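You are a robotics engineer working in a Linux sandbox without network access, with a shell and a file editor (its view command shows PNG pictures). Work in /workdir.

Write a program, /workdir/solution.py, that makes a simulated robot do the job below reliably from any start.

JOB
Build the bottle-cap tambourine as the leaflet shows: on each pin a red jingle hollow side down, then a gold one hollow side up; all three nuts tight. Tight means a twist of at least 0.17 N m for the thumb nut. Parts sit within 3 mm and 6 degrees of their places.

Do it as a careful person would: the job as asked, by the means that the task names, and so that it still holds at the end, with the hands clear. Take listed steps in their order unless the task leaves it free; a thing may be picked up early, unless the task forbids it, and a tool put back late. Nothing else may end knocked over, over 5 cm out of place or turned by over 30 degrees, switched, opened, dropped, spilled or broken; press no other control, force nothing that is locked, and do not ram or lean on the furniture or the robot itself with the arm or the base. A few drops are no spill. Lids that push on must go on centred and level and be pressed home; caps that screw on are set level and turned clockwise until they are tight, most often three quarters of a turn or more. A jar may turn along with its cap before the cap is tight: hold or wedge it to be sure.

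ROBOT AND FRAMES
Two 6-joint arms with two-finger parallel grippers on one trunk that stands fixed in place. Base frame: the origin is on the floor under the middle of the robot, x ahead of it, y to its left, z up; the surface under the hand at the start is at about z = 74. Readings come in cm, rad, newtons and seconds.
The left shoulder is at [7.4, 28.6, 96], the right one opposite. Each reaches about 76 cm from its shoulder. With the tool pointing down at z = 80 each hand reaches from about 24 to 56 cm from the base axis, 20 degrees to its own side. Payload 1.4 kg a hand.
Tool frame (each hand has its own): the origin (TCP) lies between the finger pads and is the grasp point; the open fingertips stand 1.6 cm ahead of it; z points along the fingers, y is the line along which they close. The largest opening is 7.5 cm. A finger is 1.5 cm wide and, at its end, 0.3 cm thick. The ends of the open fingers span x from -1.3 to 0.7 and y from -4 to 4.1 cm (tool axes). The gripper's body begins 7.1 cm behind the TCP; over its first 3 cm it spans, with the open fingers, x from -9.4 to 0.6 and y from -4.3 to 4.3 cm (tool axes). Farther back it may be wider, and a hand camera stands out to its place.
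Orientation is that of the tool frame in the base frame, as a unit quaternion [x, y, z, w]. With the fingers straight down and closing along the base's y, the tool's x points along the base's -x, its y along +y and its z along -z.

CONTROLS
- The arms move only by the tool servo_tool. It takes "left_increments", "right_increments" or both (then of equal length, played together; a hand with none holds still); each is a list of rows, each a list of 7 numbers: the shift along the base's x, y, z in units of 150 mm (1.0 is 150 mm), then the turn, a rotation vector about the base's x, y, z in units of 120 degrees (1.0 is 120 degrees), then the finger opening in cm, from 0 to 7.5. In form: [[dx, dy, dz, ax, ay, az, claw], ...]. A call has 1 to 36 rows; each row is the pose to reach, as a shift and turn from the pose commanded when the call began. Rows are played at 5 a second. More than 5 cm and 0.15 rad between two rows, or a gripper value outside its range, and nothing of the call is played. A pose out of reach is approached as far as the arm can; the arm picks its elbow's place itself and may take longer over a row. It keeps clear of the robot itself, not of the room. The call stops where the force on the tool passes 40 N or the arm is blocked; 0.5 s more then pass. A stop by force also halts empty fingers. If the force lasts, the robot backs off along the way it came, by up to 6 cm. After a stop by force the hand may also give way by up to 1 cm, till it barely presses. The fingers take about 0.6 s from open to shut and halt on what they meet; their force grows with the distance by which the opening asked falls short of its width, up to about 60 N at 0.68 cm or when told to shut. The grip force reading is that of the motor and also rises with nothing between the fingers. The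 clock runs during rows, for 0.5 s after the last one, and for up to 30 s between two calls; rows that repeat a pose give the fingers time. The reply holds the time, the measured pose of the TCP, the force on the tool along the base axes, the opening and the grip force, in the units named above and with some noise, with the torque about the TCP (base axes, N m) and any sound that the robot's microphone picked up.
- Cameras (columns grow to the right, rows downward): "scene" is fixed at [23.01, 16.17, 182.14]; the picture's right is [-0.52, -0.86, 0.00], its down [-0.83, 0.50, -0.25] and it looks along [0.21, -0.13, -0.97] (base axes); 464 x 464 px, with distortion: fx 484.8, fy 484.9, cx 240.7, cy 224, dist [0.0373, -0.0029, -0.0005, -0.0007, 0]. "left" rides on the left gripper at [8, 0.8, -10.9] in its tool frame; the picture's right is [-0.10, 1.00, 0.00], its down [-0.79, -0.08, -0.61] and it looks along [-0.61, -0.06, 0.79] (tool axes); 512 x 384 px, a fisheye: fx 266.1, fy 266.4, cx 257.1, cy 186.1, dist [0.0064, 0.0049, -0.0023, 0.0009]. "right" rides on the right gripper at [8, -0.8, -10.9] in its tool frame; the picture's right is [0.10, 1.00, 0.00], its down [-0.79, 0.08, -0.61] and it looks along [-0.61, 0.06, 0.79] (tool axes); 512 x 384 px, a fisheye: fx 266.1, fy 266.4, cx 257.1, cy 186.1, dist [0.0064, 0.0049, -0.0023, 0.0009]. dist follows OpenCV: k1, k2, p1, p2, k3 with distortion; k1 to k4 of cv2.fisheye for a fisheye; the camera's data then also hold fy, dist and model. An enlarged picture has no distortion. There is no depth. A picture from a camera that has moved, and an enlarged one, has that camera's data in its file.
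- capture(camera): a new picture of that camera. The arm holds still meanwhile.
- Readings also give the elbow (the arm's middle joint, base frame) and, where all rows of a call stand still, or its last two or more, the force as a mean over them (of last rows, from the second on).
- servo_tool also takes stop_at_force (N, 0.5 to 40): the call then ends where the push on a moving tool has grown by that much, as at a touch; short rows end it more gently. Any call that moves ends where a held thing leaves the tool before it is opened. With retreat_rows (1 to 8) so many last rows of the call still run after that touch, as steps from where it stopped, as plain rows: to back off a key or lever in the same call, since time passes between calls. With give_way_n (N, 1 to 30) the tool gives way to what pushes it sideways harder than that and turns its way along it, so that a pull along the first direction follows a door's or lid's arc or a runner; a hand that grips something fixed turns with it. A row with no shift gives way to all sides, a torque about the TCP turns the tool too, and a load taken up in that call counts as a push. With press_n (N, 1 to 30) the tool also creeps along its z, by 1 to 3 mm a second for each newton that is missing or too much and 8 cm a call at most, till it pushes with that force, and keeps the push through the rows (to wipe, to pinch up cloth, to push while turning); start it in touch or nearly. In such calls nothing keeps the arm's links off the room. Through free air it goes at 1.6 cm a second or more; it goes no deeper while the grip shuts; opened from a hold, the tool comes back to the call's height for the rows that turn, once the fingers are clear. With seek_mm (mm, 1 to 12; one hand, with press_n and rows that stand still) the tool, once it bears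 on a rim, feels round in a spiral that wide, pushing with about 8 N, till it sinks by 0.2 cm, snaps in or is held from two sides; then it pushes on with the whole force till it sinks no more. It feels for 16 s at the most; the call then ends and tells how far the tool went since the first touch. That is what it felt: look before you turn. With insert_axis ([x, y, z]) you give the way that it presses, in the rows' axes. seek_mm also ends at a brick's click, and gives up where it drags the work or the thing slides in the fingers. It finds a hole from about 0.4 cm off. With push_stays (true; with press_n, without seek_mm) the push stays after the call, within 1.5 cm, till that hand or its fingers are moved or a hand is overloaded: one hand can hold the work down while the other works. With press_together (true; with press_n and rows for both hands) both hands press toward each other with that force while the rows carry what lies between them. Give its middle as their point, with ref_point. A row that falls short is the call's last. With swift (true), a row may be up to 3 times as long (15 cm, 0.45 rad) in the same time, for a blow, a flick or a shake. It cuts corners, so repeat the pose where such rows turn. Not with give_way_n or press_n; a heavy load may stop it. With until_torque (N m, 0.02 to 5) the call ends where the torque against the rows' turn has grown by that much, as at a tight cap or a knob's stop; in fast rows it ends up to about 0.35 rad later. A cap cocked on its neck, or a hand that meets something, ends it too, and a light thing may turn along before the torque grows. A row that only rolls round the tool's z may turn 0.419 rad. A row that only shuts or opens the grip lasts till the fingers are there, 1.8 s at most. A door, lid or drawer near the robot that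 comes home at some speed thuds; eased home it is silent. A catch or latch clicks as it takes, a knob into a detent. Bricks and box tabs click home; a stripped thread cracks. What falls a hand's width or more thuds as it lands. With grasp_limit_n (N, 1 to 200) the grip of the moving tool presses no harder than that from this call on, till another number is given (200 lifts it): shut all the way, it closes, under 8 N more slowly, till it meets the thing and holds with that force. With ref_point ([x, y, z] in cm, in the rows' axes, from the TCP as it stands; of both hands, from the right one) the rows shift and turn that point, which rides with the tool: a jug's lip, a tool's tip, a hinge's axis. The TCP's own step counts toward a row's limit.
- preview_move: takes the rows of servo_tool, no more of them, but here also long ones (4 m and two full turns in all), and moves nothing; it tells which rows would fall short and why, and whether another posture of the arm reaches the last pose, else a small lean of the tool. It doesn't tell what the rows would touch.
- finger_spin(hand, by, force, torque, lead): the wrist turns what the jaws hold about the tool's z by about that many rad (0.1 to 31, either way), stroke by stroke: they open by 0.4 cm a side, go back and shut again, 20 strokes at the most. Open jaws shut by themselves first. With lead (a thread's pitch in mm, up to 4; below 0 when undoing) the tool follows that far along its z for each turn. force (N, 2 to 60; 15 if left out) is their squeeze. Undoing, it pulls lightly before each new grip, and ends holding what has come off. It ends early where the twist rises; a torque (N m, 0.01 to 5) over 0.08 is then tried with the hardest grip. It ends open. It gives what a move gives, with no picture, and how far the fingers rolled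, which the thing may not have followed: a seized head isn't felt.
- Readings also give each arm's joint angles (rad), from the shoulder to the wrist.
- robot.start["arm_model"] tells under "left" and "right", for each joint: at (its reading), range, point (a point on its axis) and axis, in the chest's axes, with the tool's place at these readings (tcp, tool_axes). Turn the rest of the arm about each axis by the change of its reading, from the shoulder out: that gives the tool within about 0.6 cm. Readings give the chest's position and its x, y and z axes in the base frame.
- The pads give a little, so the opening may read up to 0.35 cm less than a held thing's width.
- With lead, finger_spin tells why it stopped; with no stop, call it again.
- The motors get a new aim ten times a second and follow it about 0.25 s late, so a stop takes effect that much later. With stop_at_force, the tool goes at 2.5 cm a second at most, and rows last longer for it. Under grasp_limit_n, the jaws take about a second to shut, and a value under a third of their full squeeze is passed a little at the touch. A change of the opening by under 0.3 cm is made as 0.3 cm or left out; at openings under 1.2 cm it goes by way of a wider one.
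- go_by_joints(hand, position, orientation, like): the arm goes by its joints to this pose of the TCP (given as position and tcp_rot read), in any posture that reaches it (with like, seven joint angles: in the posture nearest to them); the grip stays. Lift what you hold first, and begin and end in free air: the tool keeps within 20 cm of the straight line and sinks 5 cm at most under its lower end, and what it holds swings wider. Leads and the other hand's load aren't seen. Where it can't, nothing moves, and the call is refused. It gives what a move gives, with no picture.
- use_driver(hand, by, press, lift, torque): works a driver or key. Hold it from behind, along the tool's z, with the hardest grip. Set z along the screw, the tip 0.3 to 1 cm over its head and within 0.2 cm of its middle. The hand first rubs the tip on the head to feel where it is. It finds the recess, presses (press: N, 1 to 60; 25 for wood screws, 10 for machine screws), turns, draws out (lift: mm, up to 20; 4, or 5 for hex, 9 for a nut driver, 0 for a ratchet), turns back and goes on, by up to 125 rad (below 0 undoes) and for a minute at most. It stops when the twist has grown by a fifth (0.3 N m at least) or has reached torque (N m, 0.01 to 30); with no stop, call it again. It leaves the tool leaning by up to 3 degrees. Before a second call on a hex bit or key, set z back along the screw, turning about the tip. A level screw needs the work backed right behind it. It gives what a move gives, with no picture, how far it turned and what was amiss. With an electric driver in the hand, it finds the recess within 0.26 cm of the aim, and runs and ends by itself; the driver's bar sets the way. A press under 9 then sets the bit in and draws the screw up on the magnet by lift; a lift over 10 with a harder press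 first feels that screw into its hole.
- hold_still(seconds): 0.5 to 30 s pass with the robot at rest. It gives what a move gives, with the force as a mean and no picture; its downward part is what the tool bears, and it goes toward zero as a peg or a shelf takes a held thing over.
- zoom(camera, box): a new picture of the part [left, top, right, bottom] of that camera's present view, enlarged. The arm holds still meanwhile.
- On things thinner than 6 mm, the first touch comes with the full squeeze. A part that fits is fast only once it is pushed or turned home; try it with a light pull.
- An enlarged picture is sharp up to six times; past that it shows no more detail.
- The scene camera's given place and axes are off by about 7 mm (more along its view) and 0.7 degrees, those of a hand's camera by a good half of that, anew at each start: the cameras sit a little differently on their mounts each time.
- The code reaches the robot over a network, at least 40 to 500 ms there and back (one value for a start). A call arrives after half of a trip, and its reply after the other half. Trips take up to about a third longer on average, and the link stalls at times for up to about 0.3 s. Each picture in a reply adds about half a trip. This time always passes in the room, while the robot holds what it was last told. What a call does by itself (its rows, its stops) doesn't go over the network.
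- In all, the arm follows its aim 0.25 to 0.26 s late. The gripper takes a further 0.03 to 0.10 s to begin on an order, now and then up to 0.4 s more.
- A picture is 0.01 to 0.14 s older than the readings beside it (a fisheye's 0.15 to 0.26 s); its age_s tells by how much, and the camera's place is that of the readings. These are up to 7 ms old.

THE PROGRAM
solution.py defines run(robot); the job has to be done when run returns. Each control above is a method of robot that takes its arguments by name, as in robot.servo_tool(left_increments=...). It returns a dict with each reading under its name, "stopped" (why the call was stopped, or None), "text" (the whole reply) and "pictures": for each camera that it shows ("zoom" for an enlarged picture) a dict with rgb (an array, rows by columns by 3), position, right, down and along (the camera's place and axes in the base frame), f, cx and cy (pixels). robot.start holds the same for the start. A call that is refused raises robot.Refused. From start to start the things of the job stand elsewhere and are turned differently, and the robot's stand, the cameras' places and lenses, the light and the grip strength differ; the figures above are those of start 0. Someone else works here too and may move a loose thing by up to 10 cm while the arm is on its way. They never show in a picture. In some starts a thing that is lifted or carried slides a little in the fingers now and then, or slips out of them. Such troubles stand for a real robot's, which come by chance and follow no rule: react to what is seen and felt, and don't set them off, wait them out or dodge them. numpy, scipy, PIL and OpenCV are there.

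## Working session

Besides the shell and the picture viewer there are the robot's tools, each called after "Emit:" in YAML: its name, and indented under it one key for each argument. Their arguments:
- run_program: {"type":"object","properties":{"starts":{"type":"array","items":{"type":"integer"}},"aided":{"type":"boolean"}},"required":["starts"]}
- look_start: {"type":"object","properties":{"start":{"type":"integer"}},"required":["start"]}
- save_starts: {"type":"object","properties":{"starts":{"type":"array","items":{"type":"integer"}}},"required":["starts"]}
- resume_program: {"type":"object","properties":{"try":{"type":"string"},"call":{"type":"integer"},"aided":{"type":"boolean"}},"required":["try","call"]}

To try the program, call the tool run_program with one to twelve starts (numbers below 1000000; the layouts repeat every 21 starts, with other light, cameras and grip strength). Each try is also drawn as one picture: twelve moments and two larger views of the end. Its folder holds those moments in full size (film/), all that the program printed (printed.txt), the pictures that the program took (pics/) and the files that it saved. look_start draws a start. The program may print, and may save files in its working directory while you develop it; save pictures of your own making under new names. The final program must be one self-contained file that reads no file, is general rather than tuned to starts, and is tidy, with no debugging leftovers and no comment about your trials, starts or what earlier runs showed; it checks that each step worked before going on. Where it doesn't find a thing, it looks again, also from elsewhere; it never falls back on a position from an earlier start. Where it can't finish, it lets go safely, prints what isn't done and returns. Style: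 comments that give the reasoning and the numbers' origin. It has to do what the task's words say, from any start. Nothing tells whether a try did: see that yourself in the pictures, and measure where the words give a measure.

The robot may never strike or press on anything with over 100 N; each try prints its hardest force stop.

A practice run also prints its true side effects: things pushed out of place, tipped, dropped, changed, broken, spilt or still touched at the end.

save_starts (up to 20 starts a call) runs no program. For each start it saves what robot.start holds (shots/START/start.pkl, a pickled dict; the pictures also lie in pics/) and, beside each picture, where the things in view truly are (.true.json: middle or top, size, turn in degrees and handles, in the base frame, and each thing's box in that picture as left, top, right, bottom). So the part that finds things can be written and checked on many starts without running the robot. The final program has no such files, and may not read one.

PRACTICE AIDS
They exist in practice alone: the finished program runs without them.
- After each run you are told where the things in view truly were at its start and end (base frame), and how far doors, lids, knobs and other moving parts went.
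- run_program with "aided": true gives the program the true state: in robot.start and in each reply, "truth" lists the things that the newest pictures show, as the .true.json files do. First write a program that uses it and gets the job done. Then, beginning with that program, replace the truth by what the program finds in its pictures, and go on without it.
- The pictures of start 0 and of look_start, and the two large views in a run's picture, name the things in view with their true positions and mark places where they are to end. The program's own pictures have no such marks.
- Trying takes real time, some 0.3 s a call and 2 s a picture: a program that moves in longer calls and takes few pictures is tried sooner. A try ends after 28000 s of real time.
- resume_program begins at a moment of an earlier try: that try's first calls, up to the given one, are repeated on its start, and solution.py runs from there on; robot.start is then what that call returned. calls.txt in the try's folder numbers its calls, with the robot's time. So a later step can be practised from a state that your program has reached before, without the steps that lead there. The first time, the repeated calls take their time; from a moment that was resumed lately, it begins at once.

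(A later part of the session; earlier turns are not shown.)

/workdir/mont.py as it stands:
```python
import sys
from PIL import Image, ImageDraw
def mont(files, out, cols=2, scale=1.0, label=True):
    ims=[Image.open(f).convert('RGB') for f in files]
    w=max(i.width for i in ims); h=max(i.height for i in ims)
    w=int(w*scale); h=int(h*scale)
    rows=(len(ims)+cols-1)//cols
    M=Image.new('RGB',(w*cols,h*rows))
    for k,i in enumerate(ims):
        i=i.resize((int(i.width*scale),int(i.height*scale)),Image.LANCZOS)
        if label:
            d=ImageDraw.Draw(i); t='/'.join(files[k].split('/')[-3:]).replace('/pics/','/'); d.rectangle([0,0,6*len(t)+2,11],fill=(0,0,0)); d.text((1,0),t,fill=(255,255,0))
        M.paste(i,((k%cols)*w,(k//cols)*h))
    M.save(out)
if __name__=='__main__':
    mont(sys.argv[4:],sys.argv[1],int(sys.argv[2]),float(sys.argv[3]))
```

```bash
cd /workdir; cat runs/003_start0/printed.txt | cut -c1-900; cat runs/003_start0/calls.txt | head -8 | cut -c1-200; ls runs/003_start0/pics
```

```text
/workdir/runs/003_start0 ['.link', 'solution.py', 'printed.txt', 'pics'] True 2
['Refused', 'start']
0.0 0.0 [30.77, -25.01, 95.48] [-0.001, 1.0, -0.005, 0.002] [0.176, 0.094, 0.0, 1.827, 1.218, 1.581, 0.175] [-0.7, -1.1, -0.1] 7.5 None ['scene', 'right', 'left']
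1.52 2.3 [40.31, -15.4, 85.79] [-0.004, 1.0, -0.004, -0.001] [0.363, 0.625, 0.0, 1.494, 1.028, 1.576, 0.354] [-6.6, -2.6, -0.7] 7.5 None []
t: 2.3
left_position: [26.53, 5.82, 95.65]
left_tcp_rot: [0.005, 1.0, -0.006, 0.0]
left_force: [-0.7, -0.5, 0.6]
left_torque: [-0.03, 0.0, 0.0]
left_width: 7.5
left_grip_force: 0.0
left_joint angles: [0.768, 0.284, 0.0, 1.593, 1.257, 1.562, 0.757]
left_elbow: [12.8, 23.49, 121.33]
right_position: [40.31, -15.4, 85.79]
right_tcp_rot: [-0.004, 1.0, -0.004, -0.001]
right_force: [-6.6, -2.6, -0.7]
right_torque: [-0.02, 0.08, 0.03]
right_width: 7.5
right_grip_force: 0.0
right_joint angles: [0.363, 0.625, 0.0, 1.494, 1.028, 1.576, 0.354]
right_elbow: [22.31, -23.78, 117.41]
right joints allow a turn about the tool's z of: [1.745, -2.443]
chest position: [0.0, -0.01, 96.0]
chest axes: [[1.0, 0.0, 0.0], [0.0, 1.0, 0.0], [0.0, 0.0, 1.0]]
{'stopped': None, 't': 2.3, 'left_position': [26.53, 5.82, 95.65], 'left_tcp_rot': [0.005, 1.0, -0.006, 0.0], 'left_force': [-0.7, -0.5, 0.6], 'left_torque': [-0.03, 0.0, 0.0], 'left_width': 7.5, 'left_grip_force': 0.0, 'left_joint angles': [0.768, 0.284, 0.0, 1.593, 1.257, 1.562, 0.757], 'left_elbow': [12.8, 23.49, 121.33], 'right_position': [40.31, -15.4, 85.79], 'right_tcp_rot': [-0.004, 1.0, -0.004, -0.001], 'right_force': [-6.6, -2.6, -0.7], 'right_torque': [-0.02, 0.08, 0.03], 'right_width': 7.5, 'right_grip_force': 0.0, 'right_joint angles': [0.363, 0.625, 0.0, 1.494, 1.028, 1.576, 0.354], 'right_elbow': [22.31, -23.78, 117.41], "right joints allow a turn about the tool's z of": [1.745, -2.443], 'chest position': [0.0, -0.01, 96.0], 'chest axes': [[1.0, 0.0, 0.0], [0.0, 1.0, 0.0], [0.0, 0.0, 1.0]]}
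2.64 4.0 [40.36, -15.33, 85.81] [-0.003, 1.0, -0.003, 0.0] [0.365, 0.625, 0.0, 1.491, 1.028, 1.576, 0.36] [-8.3, -3.1, -0.6] 7.5 None []
3.34 5.0 [40.56, -15.29, 85.89] [-0.003, 1.0, -0.003, 0.003] [0.365, 0.627, 0.0, 1.484, 1.028, 1.576, 0.36] [-9.2, -3.9, -0.4] 7.5 None []
4.21 6.0 [40.64, -15.25, 85.84] [-0.003, 1.0, -0.003, 0.003] [0.365, 0.63, 0.0, 1.48, 1.028, 1.576, 0.36] [-8.7, -3.3, 0.1] 7.5 None []
5.62 6.9 [40.79, -15.19, 85.83] [-0.003, 1.0, -0.002, 0.003] [0.365, 0.634, 0.0, 1.475, 1.028, 1.576, 0.36] [-8.9, -2.9, -0.9] 7.5 None []
6.29 7.9 [40.92, -15.17, 85.88] [-0.003, 1.0, -0.002, 0.005] [0.363, 0.637, 0.0, 1.468, 1.028, 1.578, 0.36] [-8.9, -3.5, -1.1] 7.5 None []
6.99 8.8 [41.09, -15.1, 85.8] [-0.003, 1.0, -0.001, 0.005] [0.363, 0.642, 0.0, 1.461, 1.03, 1.578, 0.36] [-9.1, -3.5, -0.9] 7.5 None []
7.63 9.8 [41.21, -15.07, 85.86] [-0.003, 1.0, -0.001, 0.006] [0.363, 0.646, 0.0, 1.454, 1.031, 1.578, 0.36] [-9.9, -4.2, -1.2] 7.5 None []
8.29 10.8 [41.31, -15.03, 85.83] [-0.003, 1.0, -0.001, 0.006] [0.363, 0.651, 0.0, 1.447, 1.033, 1.578, 0.36] [-10.0, -3.7, -0.9] 7.5 None []
9.0 11.7 [41.44, -14.99, 85.87] [-0.002, 1.0, -0.001, 0.007] [0.363, 0.654, 0.0, 1.438, 1.037, 1.578, 0.36] [-9.2, -3.3, -1.2] 7.5 None []
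10.19 12.7 [41.45, -14.97, 85.88] [-0.003, 1.0, -0.001, 0.007] [0.363, 0.654, 0.0, 1.438, 1.038, 1.578, 0.36] [-6.8, -2.3, 0.2] 7.5 None []
10.77 13.6 [41.46, -14.95, 85.89] [-0.003, 1.0, -0.001, 0.007] [0.363, 0.654, 0.0, 1.436, 1.037, 1.578, 0.36] [-1.8, -1.1, 0.7] 7.5 None []
11.35 14.6 [41.46, -14.95, 85.89] [-0.003, 1.0, -0.001, 0.007] [0.363, 0.654, 0.0, 1.436, 1.037, 1.578, 0.36] [-0.7, -1.8, 1.0] 7.5 None []
11.94 15.6 [41.47, -14.92, 85.87] [-0.003, 1.0, -0.001, 0.007] [0.365, 0.654, 0.0, 1.436, 1.037, 1.578, 0.36] [1.7, 0.3, 1.3] 7.5 None []
12.57 16.5 [41.38, -14.96, 85.84] [-0.003, 1.0, -0.001, 0.006] [0.365, 0.654, 0.0, 1.44, 1.037, 1.578, 0.36] [4.1, 0.8, 2.3] 7.5 None []
13.46 17.5 [41.23, -15.01, 85.71] [-0.003, 1.0, -0.002, 0.003] [0.365, 0.654, 0.0, 1.445, 1.037, 1.578, 0.36] [3.4, 0.1, 1.5] 7.5 None []
14.71 18.4 [41.07, -15.04, 85.6] [-0.002, 1.0, -0.003, 0.002] [0.365, 0.654, 0.0, 1.45, 1.037, 1.578, 0.36] [6.1, 1.3, 0.9] 7.5 None []
15.33 19.4 [40.91, -15.08, 85.5] [-0.003, 1.0, -0.004, -0.001] [0.365, 0.654, 0.0, 1.457, 1.035, 1.578, 0.36] [5.4, 2.9, 1.3] 7.5 None []
15.9 20.4 [40.91, -15.06, 85.49] [-0.002, 1.0, -0.004, -0.001] [0.367, 0.654, 0.0, 1.457, 1.033, 1.578, 0.361] [4.0, 0.3, 0.9] 7.5 None []
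16.47 21.3 [40.91, -15.05, 85.49] [-0.002, 1.0, -0.004, -0.001] [0.367, 0.654, 0.0, 1.457, 1.033, 1.578, 0.361] [4.6, 0.6, 0.3] 7.5 None []
17.11 22.3 [40.85, -14.96, 85.46] [-0.002, 1.0, -0.004, -0.001] [0.368, 0.654, 0.0, 1.457, 1.033, 1.576, 0.367] [3.7, 0.4, -0.2] 7.5 None []
17.67 23.3 [40.84, -14.93, 85.45] [-0.001, 1.0, -0.004, -0.001] [0.37, 0.654, 0.0, 1.459, 1.033, 1.576, 0.367] [2.1, -0.3, -0.6] 7.5 None []
18.82 24.2 [40.77, -14.76, 85.46] [-0.001, 1.0, -0.004, -0.001] [0.374, 0.654, 0.0, 1.459, 1.033, 1.576, 0.372] [1.8, 0.1, 0.4] 7.5 None []
19.47 25.2 [40.75, -14.69, 85.45] [-0.001, 1.0, -0.004, -0.001] [0.375, 0.654, 0.0, 1.459, 1.033, 1.576, 0.374] [0.8, -1.2, -0.1] 7.5 None []
20.03 26.1 [40.75, -14.69, 85.45] [-0.001, 1.0, -0.004, -0.001] [0.375, 0.654, 0.0, 1.459, 1.033, 1.576, 0.374] [0.9, -0.9, 0.7] 7.5 None []
20.58 27.1 [40.76, -14.7, 85.45] [-0.001, 1.0, -0.004, -0.001] [0.375, 0.654, 0.0, 1.459, 1.033, 1.578, 0.374] [1.5, -0.5, -0.5] 7.5 None []
21.14 28.1 [40.77, -14.72, 85.45] [-0.001, 1.0, -0.004, -0.001] [0.375, 0.654, 0.0, 1.459, 1.033, 1.578, 0.374] [3.3, 0.8, 0.2] 7.5 None []
21.7 29.0 [40.8, -14.78, 85.45] [0.0, 1.0, -0.004, -0.001] [0.374, 0.654, 0.0, 1.459, 1.033, 1.578, 0.374] [4.0, 1.6, 0.9] 7.5 None []
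22.9 30.0 [40.81, -14.82, 85.44] [0.0, 1.0, -0.004, -0.001] [0.372, 0.654, 0.0, 1.459, 1.033, 1.578, 0.372] [3.0, 1.8, 0.5] 7.5 None []
23.53 31.0 [40.83, -14.85, 85.44] [0.001, 1.0, -0.003, 0.0] [0.37, 0.653, 0.0, 1.459, 1.031, 1.578, 0.372] [6.0, 2.2, 1.0] 7.5 None []
24.13 31.9 [40.83, -14.85, 85.44] [0.001, 1.0, -0.003, 0.0] [0.37, 0.653, 0.0, 1.459, 1.031, 1.578, 0.372] [5.7, 2.0, 1.8] 7.5 None []
24.71 32.9 [40.81, -14.85, 85.45] [0.001, 1.0, -0.003, -0.001] [0.37, 0.653, 0.0, 1.459, 1.033, 1.578, 0.372] [5.2, 1.5, 0.7] 7.5 None []
25.4 33.8 [40.78, -14.87, 85.45] [0.001, 1.0, -0.003, -0.001] [0.37, 0.653, 0.0, 1.459, 1.033, 1.578, 0.372] [2.2, 2.3, -0.4] 7.5 None []
25.97 34.8 [40.78, -14.9, 85.45] [0.001, 1.0, -0.004, -0.002] [0.37, 0.653, 0.0, 1.459, 1.035, 1.578, 0.372] [2.6, 1.1, -1.1] 7.5 None []
27.19 35.8 [40.77, -14.91, 85.46] [0.001, 1.0, -0.004, -0.002] [0.37, 0.653, 0.0, 1.459, 1.035, 1.578, 0.372] [2.4, 1.2, -0.8] 7.5 None []
27.77 36.7 [40.75, -14.88, 85.48] [0.001, 1.0, -0.004, -0.002] [0.372, 0.653, 0.0, 1.459, 1.035, 1.578, 0.372] [2.9, 0.6, -1.1] 7.5 None []
28.36 37.6 [40.63, -14.91, 85.52] [0.001, 1.0, -0.005, -0.004] [0.372, 0.653, 0.0, 1.459, 1.04, 1.578, 0.372] [1.2, 0.4, -1.5] 7.5 None []
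28.98 38.6 [40.63, -14.94, 85.54] [0.001, 1.0, -0.005, -0.004] [0.37, 0.653, 0.0, 1.459, 1.042, 1.578, 0.372] [1.2, 0.6, -1.8] 7.5 None []
29.56 39.6 [40.63, -14.94, 85.54] [0.001, 1.0, -0.005, -0.004] [0.37, 0.653, 0.0, 1.459, 1.042, 1.578, 0.372] [1.4, 0.5, -1.4] 7.5 None []
30.2 40.6 [40.66, -14.95, 85.54] [0.001, 1.0, -0.005, -0.004] [0.37, 0.653, 0.0, 1.459, 1.04, 1.578, 0.372] [2.4, 0.0, -0.9] 7.5 None []
31.39 41.5 [40.66, -14.91, 85.54] [0.001, 1.0, -0.005, -0.004] [0.37, 0.653, 0.0, 1.459, 1.04, 1.578, 0.372] [3.1, 1.6, -0.1] 7.5 None []
32.01 42.5 [40.68, -14.93, 85.52] [0.001, 1.0, -0.004, -0.004] [0.37, 0.653, 0.0, 1.459, 1.04, 1.578, 0.372] [2.0, 0.5, -1.1] 7.5 None []
32.56 43.4 [40.68, -14.93, 85.53] [0.001, 1.0, -0.004, -0.004] [0.37, 0.653, 0.0, 1.459, 1.04, 1.578, 0.372] [1.9, 1.2, -0.5] 7.5 None []
33.21 44.4 [40.71, -14.9, 85.51] [0.001, 1.0, -0.004, -0.003] [0.37, 0.653, 0.0, 1.459, 1.038, 1.578, 0.372] [3.7, 1.0, 0.3] 7.5 None []
33.74 45.3 [40.71, -14.88, 85.5] [0.001, 1.0, -0.004, -0.003] [0.372, 0.653, 0.0, 1.459, 1.038, 1.578, 0.372] [4.3, 2.5, -0.6] 7.5 None []
34.28 46.3 [40.82, -14.88, 85.48] [0.001, 1.0, -0.003, -0.001] [0.37, 0.653, 0.0, 1.461, 1.033, 1.578, 0.372] [5.6, 2.6, 0.8] 7.5 None []
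Traceback (most recent call last):
  File "solution.py", line 25, in run
    r=robot.capture(camera='right'); show(r); print({k:v for k,v in r['pictures']['right'].items() if k!='rgb'})
                                     ~~~~^^^
  File "solution.py", line 9, in show
    print(round(time.time()-t0,2), r['t'], r[h+'_position'], r[h+'_tcp_rot'], r[h+'_joint angles'], r[h+'_force'], r[h+'_width'], r['stopped'], list(r['pictures']))
                                   ~^^^^^
KeyError: 't'
1 2.3 s servo_tool
2 4.0 s hold_still
3 5.0 s servo_tool
4 6.0 s servo_tool
5 6.9 s servo_tool
6 7.9 s servo_tool
7 8.8 s servo_tool
8 9.8 s servo_tool
000_left.json
000_left.png
000_right.json
000_right.png
000_scene.json
000_scene.png
055_right.json
055_right.png
```

View /workdir/runs/003_start0/film.png

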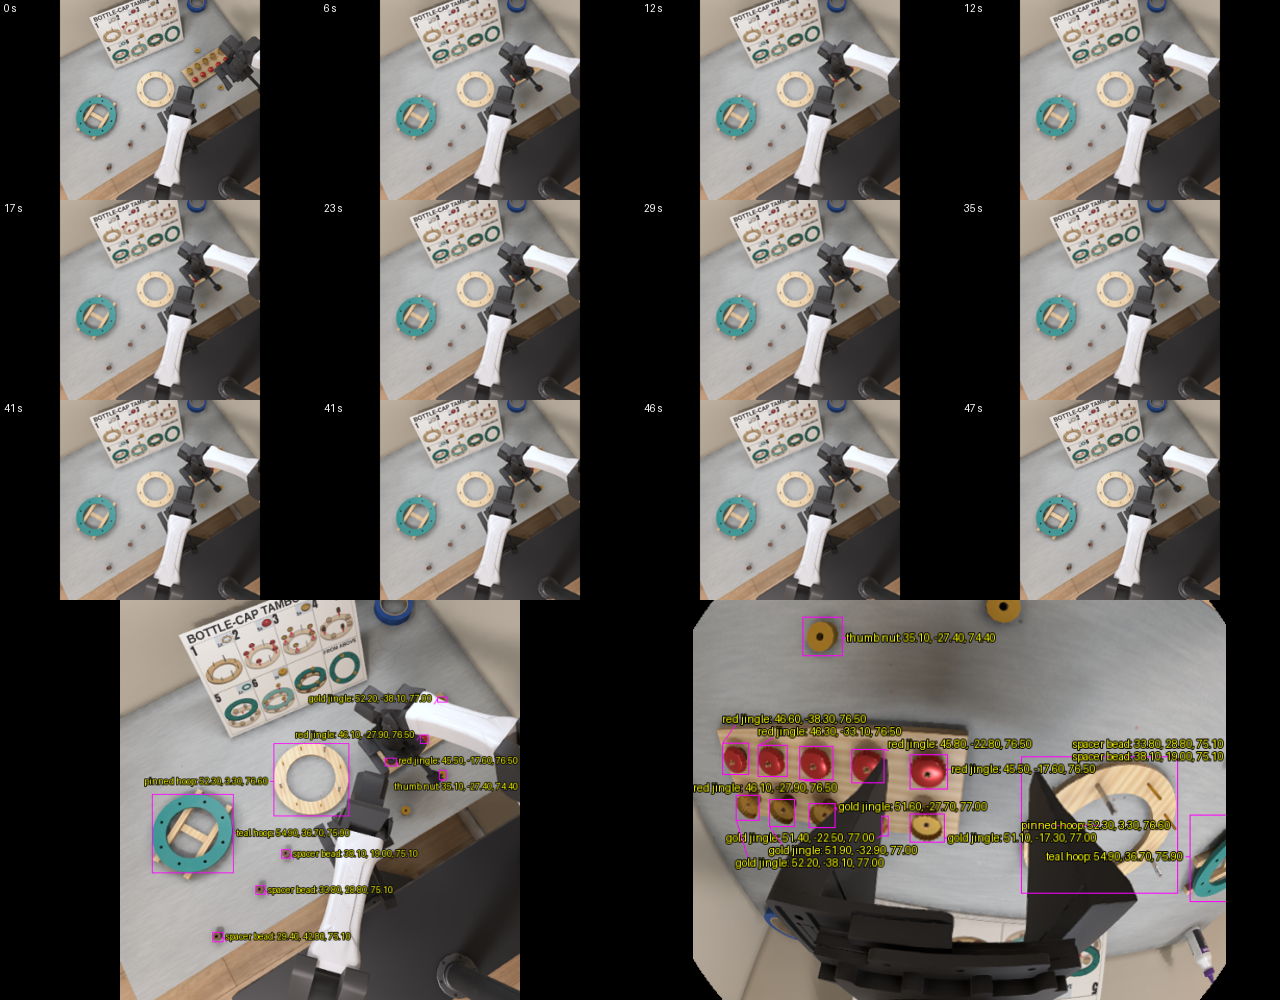

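```bash
cd /workdir; cat > lib.py <<'EOF'
import numpy as np, cv2, pickle, json
from scipy.spatial.transform import Rotation as Rot

def rv(v): return cv2.Rodrigues(np.asarray(v,float))[0]
def logR(R): return Rot.from_matrix(R).as_rotvec()
def pose(R,p):
    T=np.eye(4); T[:3,:3]=R; T[:3,3]=p; return T
def inv(T): return pose(T[:3,:3].T,-T[:3,:3].T@T[:3,3])
def app(T,P): return np.asarray(P)@T[:3,:3].T+T[:3,3]
def ortho(R):
    u,_,vt=np.linalg.svd(R); return u@vt
def tool_R(yaw,tilt=0.0):
    return rv([0,0,yaw])@rv([0,-tilt,0])@np.diag([-1.,1,-1])
J6=[0,1,3,4,5,6]
class Kin:
    def __init__(s,start,hand):
        m=start['arm_model'][hand]
        C=np.array(start['chest axes']).T; c=np.array(start['chest position'])
        s.q0=np.array(m['at'])[J6]; s.range=np.array(m['range'])[J6]
        s.pt=np.array(m['point'])[J6]@C.T+c
        s.ax=np.array(m['axis'])[J6]@C.T; s.ax/=np.linalg.norm(s.ax,axis=1)[:,None]
        s.T0=pose(ortho(C@np.array(m['tool_axes']).T),C@np.array(m['tcp'])+c)
    def frames(s,q):
        T=np.eye(4); P=np.zeros((6,3)); A=np.zeros((6,3)); Ts=[]
        for i in range(6):
            P[i]=app(T,s.pt[i]); A[i]=T[:3,:3]@s.ax[i]
            R=rv(s.ax[i]*(q[i]-s.q0[i])); T=T@pose(R,s.pt[i]-R@s.pt[i]); Ts.append(T)
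        return T@s.T0,P,A,Ts
    def fk(s,q): return s.frames(q)[0]
    def jac(s,q):
        T,P,A,_=s.frames(q)
        return T,np.vstack([np.cross(A,T[:3,3]-P).T,A.T])
    def ik(s,Tg,q,n=60):
        q=np.array(q,float); W=np.array([1,1,1,20,20,20.])
        for _ in range(n):
            T,J=s.jac(q)
            e=np.r_[Tg[:3,3]-T[:3,3],logR(Tg[:3,:3]@T[:3,:3].T)]*W
            if np.abs(e).max()<1e-4: break
            Jw=J*W[:,None]
            dq=np.linalg.solve(Jw.T@Jw+0.05*np.eye(6),Jw.T@e)
            dq*=min(1,0.3/np.abs(dq).max())
            q=np.clip(q+dq,s.range[:,0],s.range[:,1])
        return q,np.abs(e).max()
def read_pose(r,h): return pose(Rot.from_quat(r[h+'_tcp_rot']).as_matrix(),r[h+'_position'])
def cam_pose(p): return pose(ortho(np.array([p['right'],p['down'],p['along']]).T),p['position'])
class Arm:
    def __init__(s,robot,h,log=None):
        s.robot=robot; s.h=h; s.kin=Kin(robot.start,h) ; s.cmd=read_pose(robot.start,h); s.w=7.5; s.log=log if log is not None else []
        s.q=s.kin.q0.copy(); s.upd(robot.start)
    def upd(s,r):
        s.r=r; s.T=read_pose(r,s.h); s.q,_=s.kin.ik(s.T,np.array(r[s.h+'_joint angles'])[J6])
    def play(s,Ts,w=None,**kw):
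        if w is not None: s.w=w
        rows=[[*((T[:3,3]-s.cmd[:3,3])/15),*(logR(T[:3,:3]@s.cmd[:3,:3].T)/np.radians(120)),s.w] for T in Ts]
        r=s.robot.servo_tool(**{s.h+'_increments':[[float(x) for x in row] for row in rows]},**kw)
        s.cmd=Ts[-1].copy(); s.upd(r)
        s.log.append(dict(kind='move',h=s.h,Ts=Ts,r={k:v for k,v in r.items() if k!='pictures'}))
        return r
    def line(s,T,step=3.0,hold=1,w=None,**kw):
        d=T[:3,3]-s.cmd[:3,3]; a=logR(T[:3,:3]@s.cmd[:3,:3].T)
        n=max(1,int(np.ceil(max(np.linalg.norm(d)/step,np.linalg.norm(a)/0.12))))
        Ts=[pose(rv(a*k/n)@s.cmd[:3,:3],s.cmd[:3,3]+d*k/n) for k in range(1,n+1)]+[T]*hold
        while Ts:
            r=s.play(Ts[:36],w,**kw); Ts=Ts[36:]
        return r
    def snap(s,box=None,cam=None,tag=''):
        cam=cam or s.h
        r=s.robot.zoom(camera=cam,box=box) if box else s.robot.capture(camera=cam)
        p=r['pictures']['zoom' if box else cam]
        s.log.append(dict(kind='pic',h=s.h,cam=cam,box=box,pic=p,T=s.T,q=s.q,w=s.r[s.h+'_width'],tag=tag,truth=r.get('truth'),cmd=s.cmd))
        return p
EOF
cat > solution.py <<'EOF'
import sys; sys.path.insert(0,'/workdir')
from lib import *
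import time
def run(robot):
    log=[]
    R=Arm(robot,'right',log); L=Arm(robot,'left',log)
    L.line(pose(tool_R(0.3),[28,38,96]))
    t=time.time(); R.snap(); print(time.time()-t)
    # hover over the hoop's near pins
    R.line(pose(tool_R(0.62,0.25),[42,-4,90]))
    R.line(pose(tool_R(0.62,0.25),[46,-2,84]),hold=3)
    for w in (7.5,4.2,3.2,2.0,0):
        R.line(R.cmd,hold=4,w=w)
        t=time.time(); R.snap(); print(time.time()-t)
        t=time.time(); R.snap([128,90,384,282]); print(time.time()-t)
    R.snap([208,130,304,202])
    R.snap([0,0,512,384])
    R.snap([128,60,384,316])
    R.snap(cam='scene',box=[200,130,320,250])
    R.line(pose(tool_R(0.62,0.25),[42,-4,90]),w=4.5)
    R.line(pose(tool_R(0.3,0.2),[45.5,-17.6,86]))
    R.line(pose(tool_R(0.3,0.2),[45.5,-17.6,81.5]),hold=3)
    R.snap(); R.snap([128,90,384,282]); R.snap([192,120,320,216])
    R.line(pose(tool_R(0.3,0.2),[51.1,-17.3,82]),hold=3)
    R.snap(); R.snap([128,90,384,282]); R.snap([192,120,320,216])
    R.line(pose(tool_R(0.0,0.0),[35.1,-27.4,86]))
    R.line(pose(tool_R(0.0,0.0),[35.1,-27.4,79]),hold=3)
    R.snap(); R.snap([128,90,384,282]); R.snap([192,120,320,216])
    L.line(pose(tool_R(0.0,0.0),[33.8,28.8,86]),w=4)
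    L.line(pose(tool_R(0.0,0.0),[33.8,28.8,80]),hold=3)
    L.snap(); L.snap([128,90,384,282]); L.snap([192,120,320,216])
    pickle.dump(log,open('log.pkl','wb'))
EOF
```

```text
(no output)
```

Emit:
run_program:
  starts: [0]

```text
start 0: the program ran to its end; ended at 43 s after 43 calls; force stops 0; side effects: none; picture: runs/004_start0/film.png
truly, at the start (base frame, cm): pinned hoop middle [52.3, 3.3, 76.6], turned -12.0 degrees; teal hoop middle [54.9, 36.7, 75.9], turned -49.0 degrees; red jingle middle [45.5, -17.6, 76.5], turned -87.0 degrees; gold jingle middle [51.1, -17.3, 77.0], turned -87.0 degrees; red jingle middle [45.8, -22.8, 76.5], turned -64.0 degrees; gold jingle middle [51.4, -22.5, 77.0], turned -64.0 degrees; red jingle middle [46.1, -27.9, 76.5], turned -41.0 degrees; gold jingle middle [51.6, -27.7, 77.0], turned -41.0 degrees; red jingle middle [46.3, -33.1, 76.5], turned -18.0 degrees; gold jingle middle [51.9, -32.9, 77.0], turned -18.0 degrees; red jingle middle [46.6, -38.3, 76.5], turned 5.0 degrees; gold jingle middle [52.2, -38.1, 77.0], turned 5.0 degrees; spacer bead middle [38.1, 19.0, 75.1], turned 92.0 degrees; spacer bead middle [33.8, 28.8, 75.1], turned -78.0 degrees; spacer bead middle [29.4, 42.8, 75.1], turned 142.0 degrees; thumb nut middle [59.9, -28.4, 74.4], turned -130.0 degrees
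truly, at the end (base frame, cm): pinned hoop middle [52.3, 3.3, 76.6], turned -12.0 degrees; teal hoop middle [54.9, 36.7, 75.9], turned -49.0 degrees; red jingle middle [45.5, -17.6, 76.5], turned -87.0 degrees; gold jingle middle [51.1, -17.3, 77.0], turned -87.0 degrees; red jingle middle [45.8, -22.8, 76.5], turned -64.0 degrees; gold jingle middle [51.4, -22.5, 77.0], turned -64.0 degrees; red jingle middle [46.1, -27.9, 76.5], turned -41.0 degrees; gold jingle middle [51.6, -27.7, 77.0], turned -41.0 degrees; red jingle middle [46.3, -33.1, 76.5], turned -18.0 degrees; gold jingle middle [51.9, -32.9, 77.0], turned -18.0 degrees; red jingle middle [46.6, -38.3, 76.5], turned 5.0 degrees; gold jingle middle [52.2, -38.1, 77.0], turned 5.0 degrees; spacer bead middle [38.1, 19.0, 75.1], turned 92.0 degrees; spacer bead middle [33.8, 28.8, 75.1], turned -78.0 degrees; spacer bead middle [29.4, 42.8, 75.1], turned 142.0 degrees; thumb nut middle [59.9, -28.4, 74.4], turned -130.0 degrees
1.8854761123657227
1.8334412574768066
2.3235881328582764
2.1091904640197754
1.6726770401000977
1.7823736667633057
1.7797248363494873
2.125133991241455
1.8338572978973389
1.736525058746338
1.5863866806030273
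```

```bash
cd /workdir; ls runs/004_start0/pics/*.png; python3 mont.py tmp/a.png 4 1.0 $(ls runs/004_start0/pics/*.png | tail -n +4 | head -15); python3 mont.py tmp/b.png 3 1.2 $(ls runs/004_start0/pics/*.png | tail -n 12); python3 - <<'EOF'
import pickle
from lib import *
np.set_printoptions(precision=4,suppress=True,linewidth=200)
log=pickle.load(open('runs/004_start0/log.pkl','rb'))
for e in log:
    if e['kind']=='pic':
        p=e['pic']; X=inv(e['T'])@cam_pose(p)
        print(e['cam'],e['box'],p['rgb'].shape,p['f'],p['cx'],p['cy'],e['w'],X[:3,3],X[:3,2],X[:3,0], [k for k in p if k not in ('rgb','f','cx','cy','position','right','down','along')])
EOF
```

```text
runs/004_start0/pics/000_left.png
runs/004_start0/pics/000_right.png
runs/004_start0/pics/000_scene.png
runs/004_start0/pics/002_right.png
runs/004_start0/pics/007_right.png
runs/004_start0/pics/008_zoom.png
runs/004_start0/pics/011_right.png
runs/004_start0/pics/012_zoom.png
runs/004_start0/pics/014_right.png
runs/004_start0/pics/015_zoom.png
runs/004_start0/pics/018_right.png
runs/004_start0/pics/019_zoom.png
runs/004_start0/pics/021_right.png
runs/004_start0/pics/022_zoom.png
runs/004_start0/pics/023_zoom.png
runs/004_start0/pics/024_zoom.png
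runs/004_start0/pics/025_zoom.png
runs/004_start0/pics/026_zoom.png
runs/004_start0/pics/031_right.png
runs/004_start0/pics/032_zoom.png
runs/004_start0/pics/033_zoom.png
runs/004_start0/pics/036_right.png
runs/004_start0/pics/037_zoom.png
runs/004_start0/pics/038_zoom.png
runs/004_start0/pics/042_right.png
runs/004_start0/pics/043_zoom.png
runs/004_start0/pics/044_zoom.png
runs/004_start0/pics/047_left.png
runs/004_start0/pics/049_zoom.png
runs/004_start0/pics/050_zoom.png
right None (384, 512, 3) 266.1 257.1 186.1 7.5 [  8.0781  -0.7721 -10.8451] [-0.6109  0.058   0.7896] [0.0955 0.9954 0.0009] ['fy', 'dist', 'model', 'age_s']
right None (384, 512, 3) 266.1 257.1 186.1 7.5 [  8.0755  -0.7242 -10.8773] [-0.6099  0.0574  0.7904] [0.0969 0.9953 0.0025] ['fy', 'dist', 'model', 'age_s']
right [128, 90, 384, 282] (512, 512, 3) 468.4 258.4 256.0 7.5 [  8.0675  -0.73   -10.8753] [-0.6099  0.0573  0.7904] [0.0968 0.9953 0.0025] ['age_s']
right None (384, 512, 3) 266.1 257.1 186.1 4.2 [  8.0561  -0.7745 -10.8742] [-0.6099  0.0585  0.7903] [0.0977 0.9952 0.0017] ['fy', 'dist', 'model', 'age_s']
right [128, 90, 384, 282] (512, 512, 3) 468.4 258.4 256.0 4.2 [  8.0561  -0.7745 -10.8742] [-0.61    0.0585  0.7902] [0.0977 0.9952 0.0017] ['age_s']
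right None (384, 512, 3) 266.1 257.1 186.1 3.2 [  8.0481  -0.7531 -10.8798] [-0.6093  0.0575  0.7909] [0.0959 0.9954 0.0015] ['fy', 'dist', 'model', 'age_s']
right [128, 90, 384, 282] (512, 512, 3) 468.4 258.4 256.0 3.2 [  8.0401  -0.7589 -10.8779] [-0.6094  0.0574  0.7908] [0.0958 0.9954 0.0015] ['age_s']
right None (384, 512, 3) 266.1 257.1 186.1 2.0 [  8.1052  -0.7008 -10.872 ] [-0.61    0.0565  0.7904] [0.0958 0.9954 0.0028] ['fy', 'dist', 'model', 'age_s']
right [128, 90, 384, 282] (512, 512, 3) 468.4 258.4 256.0 2.0 [  8.0973  -0.7066 -10.87  ] [-0.61    0.0565  0.7904] [0.0958 0.9954 0.0028] ['age_s']
right None (384, 512, 3) 266.1 257.1 186.1 0.0 [  8.0996  -0.6926 -10.8706] [-0.6101  0.0558  0.7903] [0.0958 0.9954 0.0036] ['fy', 'dist', 'model', 'age_s']
right [128, 90, 384, 282] (512, 512, 3) 468.4 258.4 256.0 0.0 [  8.0996  -0.6926 -10.8706] [-0.6102  0.0558  0.7903] [0.0957 0.9954 0.0036] ['age_s']
right [208, 130, 304, 202] (512, 512, 3) 1383.9 261.8 363.4 0.0 [  8.0917  -0.6984 -10.8686] [-0.6103  0.0558  0.7902] [0.0957 0.9954 0.0036] ['age_s']
right [0, 0, 512, 384] (512, 512, 3) 119.4 255.8 255.8 0.0 [  8.0917  -0.6984 -10.8686] [-0.6103  0.0559  0.7902] [0.0958 0.9954 0.0036] ['age_s']
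right [128, 60, 384, 316] (512, 512, 3) 448.8 258.4 251.3 0.0 [  8.0917  -0.6984 -10.8686] [-0.6104  0.0558  0.7901] [0.0957 0.9954 0.0036] ['age_s']
scene [200, 130, 320, 250] (464, 464, 3) 1876.5 157.2 363.2 0.0 [-16.2505  27.9524 -96.6232] [ 0.1405 -0.2268  0.9638] [ 0.89   -0.3976 -0.2233] ['age_s']
right None (384, 512, 3) 266.1 257.1 186.1 4.47 [  8.0807  -0.7382 -10.8693] [-0.6109  0.0575  0.7896] [0.096  0.9954 0.0018] ['fy', 'dist', 'model', 'age_s']
right [128, 90, 384, 282] (512, 512, 3) 468.4 258.4 256.0 4.47 [  8.0807  -0.7382 -10.8693] [-0.6108  0.0575  0.7897] [0.0959 0.9954 0.0018] ['age_s']
right [192, 120, 320, 216] (512, 512, 3) 1023.2 260.2 329.2 4.47 [  8.0829  -0.7381 -10.8595] [-0.6107  0.0575  0.7898] [0.0959 0.9954 0.0017] ['age_s']
right None (384, 512, 3) 266.1 257.1 186.1 4.47 [  8.0883  -0.7282 -10.8571] [-0.6109  0.0589  0.7895] [0.0967 0.9953 0.0006] ['fy', 'dist', 'model', 'age_s']
right [128, 90, 384, 282] (512, 512, 3) 468.4 258.4 256.0 4.47 [  8.0911  -0.7377 -10.8577] [-0.611   0.0589  0.7895] [0.0967 0.9953 0.0006] ['age_s']
right [192, 120, 320, 216] (512, 512, 3) 1023.2 260.2 329.2 4.47 [  8.0911  -0.7377 -10.8577] [-0.611   0.0588  0.7894] [0.0966 0.9953 0.0006] ['age_s']
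right None (384, 512, 3) 266.1 257.1 186.1 4.47 [  8.0606  -0.8179 -10.88  ] [-0.6095  0.0594  0.7906] [0.0973 0.9953 0.0003] ['fy', 'dist', 'model', 'age_s']
right [128, 90, 384, 282] (512, 512, 3) 468.4 258.4 256.0 4.47 [  8.0608  -0.8178 -10.87  ] [-0.6093  0.0593  0.7907] [0.0973 0.9953 0.0003] ['age_s']
right [192, 120, 320, 216] (512, 512, 3) 1023.2 260.2 329.2 4.47 [  8.0708  -0.8178 -10.8702] [-0.6092  0.0592  0.7908] [0.0972 0.9953 0.0003] ['age_s']
left None (384, 512, 3) 266.1 257.1 186.1 4.0 [  8.0236   0.8393 -10.8654] [-0.6104 -0.0611  0.7897] [-0.0971  0.9953  0.002 ] ['fy', 'dist', 'model', 'age_s']
left [128, 90, 384, 282] (512, 512, 3) 468.4 258.4 256.0 4.0 [  8.0236   0.8393 -10.8654] [-0.6103 -0.0611  0.7898] [-0.0971  0.9953  0.002 ] ['age_s']
left [192, 120, 320, 216] (512, 512, 3) 1023.2 260.2 329.2 4.0 [  8.0236   0.8393 -10.8654] [-0.6102 -0.0611  0.7899] [-0.0971  0.9953  0.002 ] ['age_s']
```

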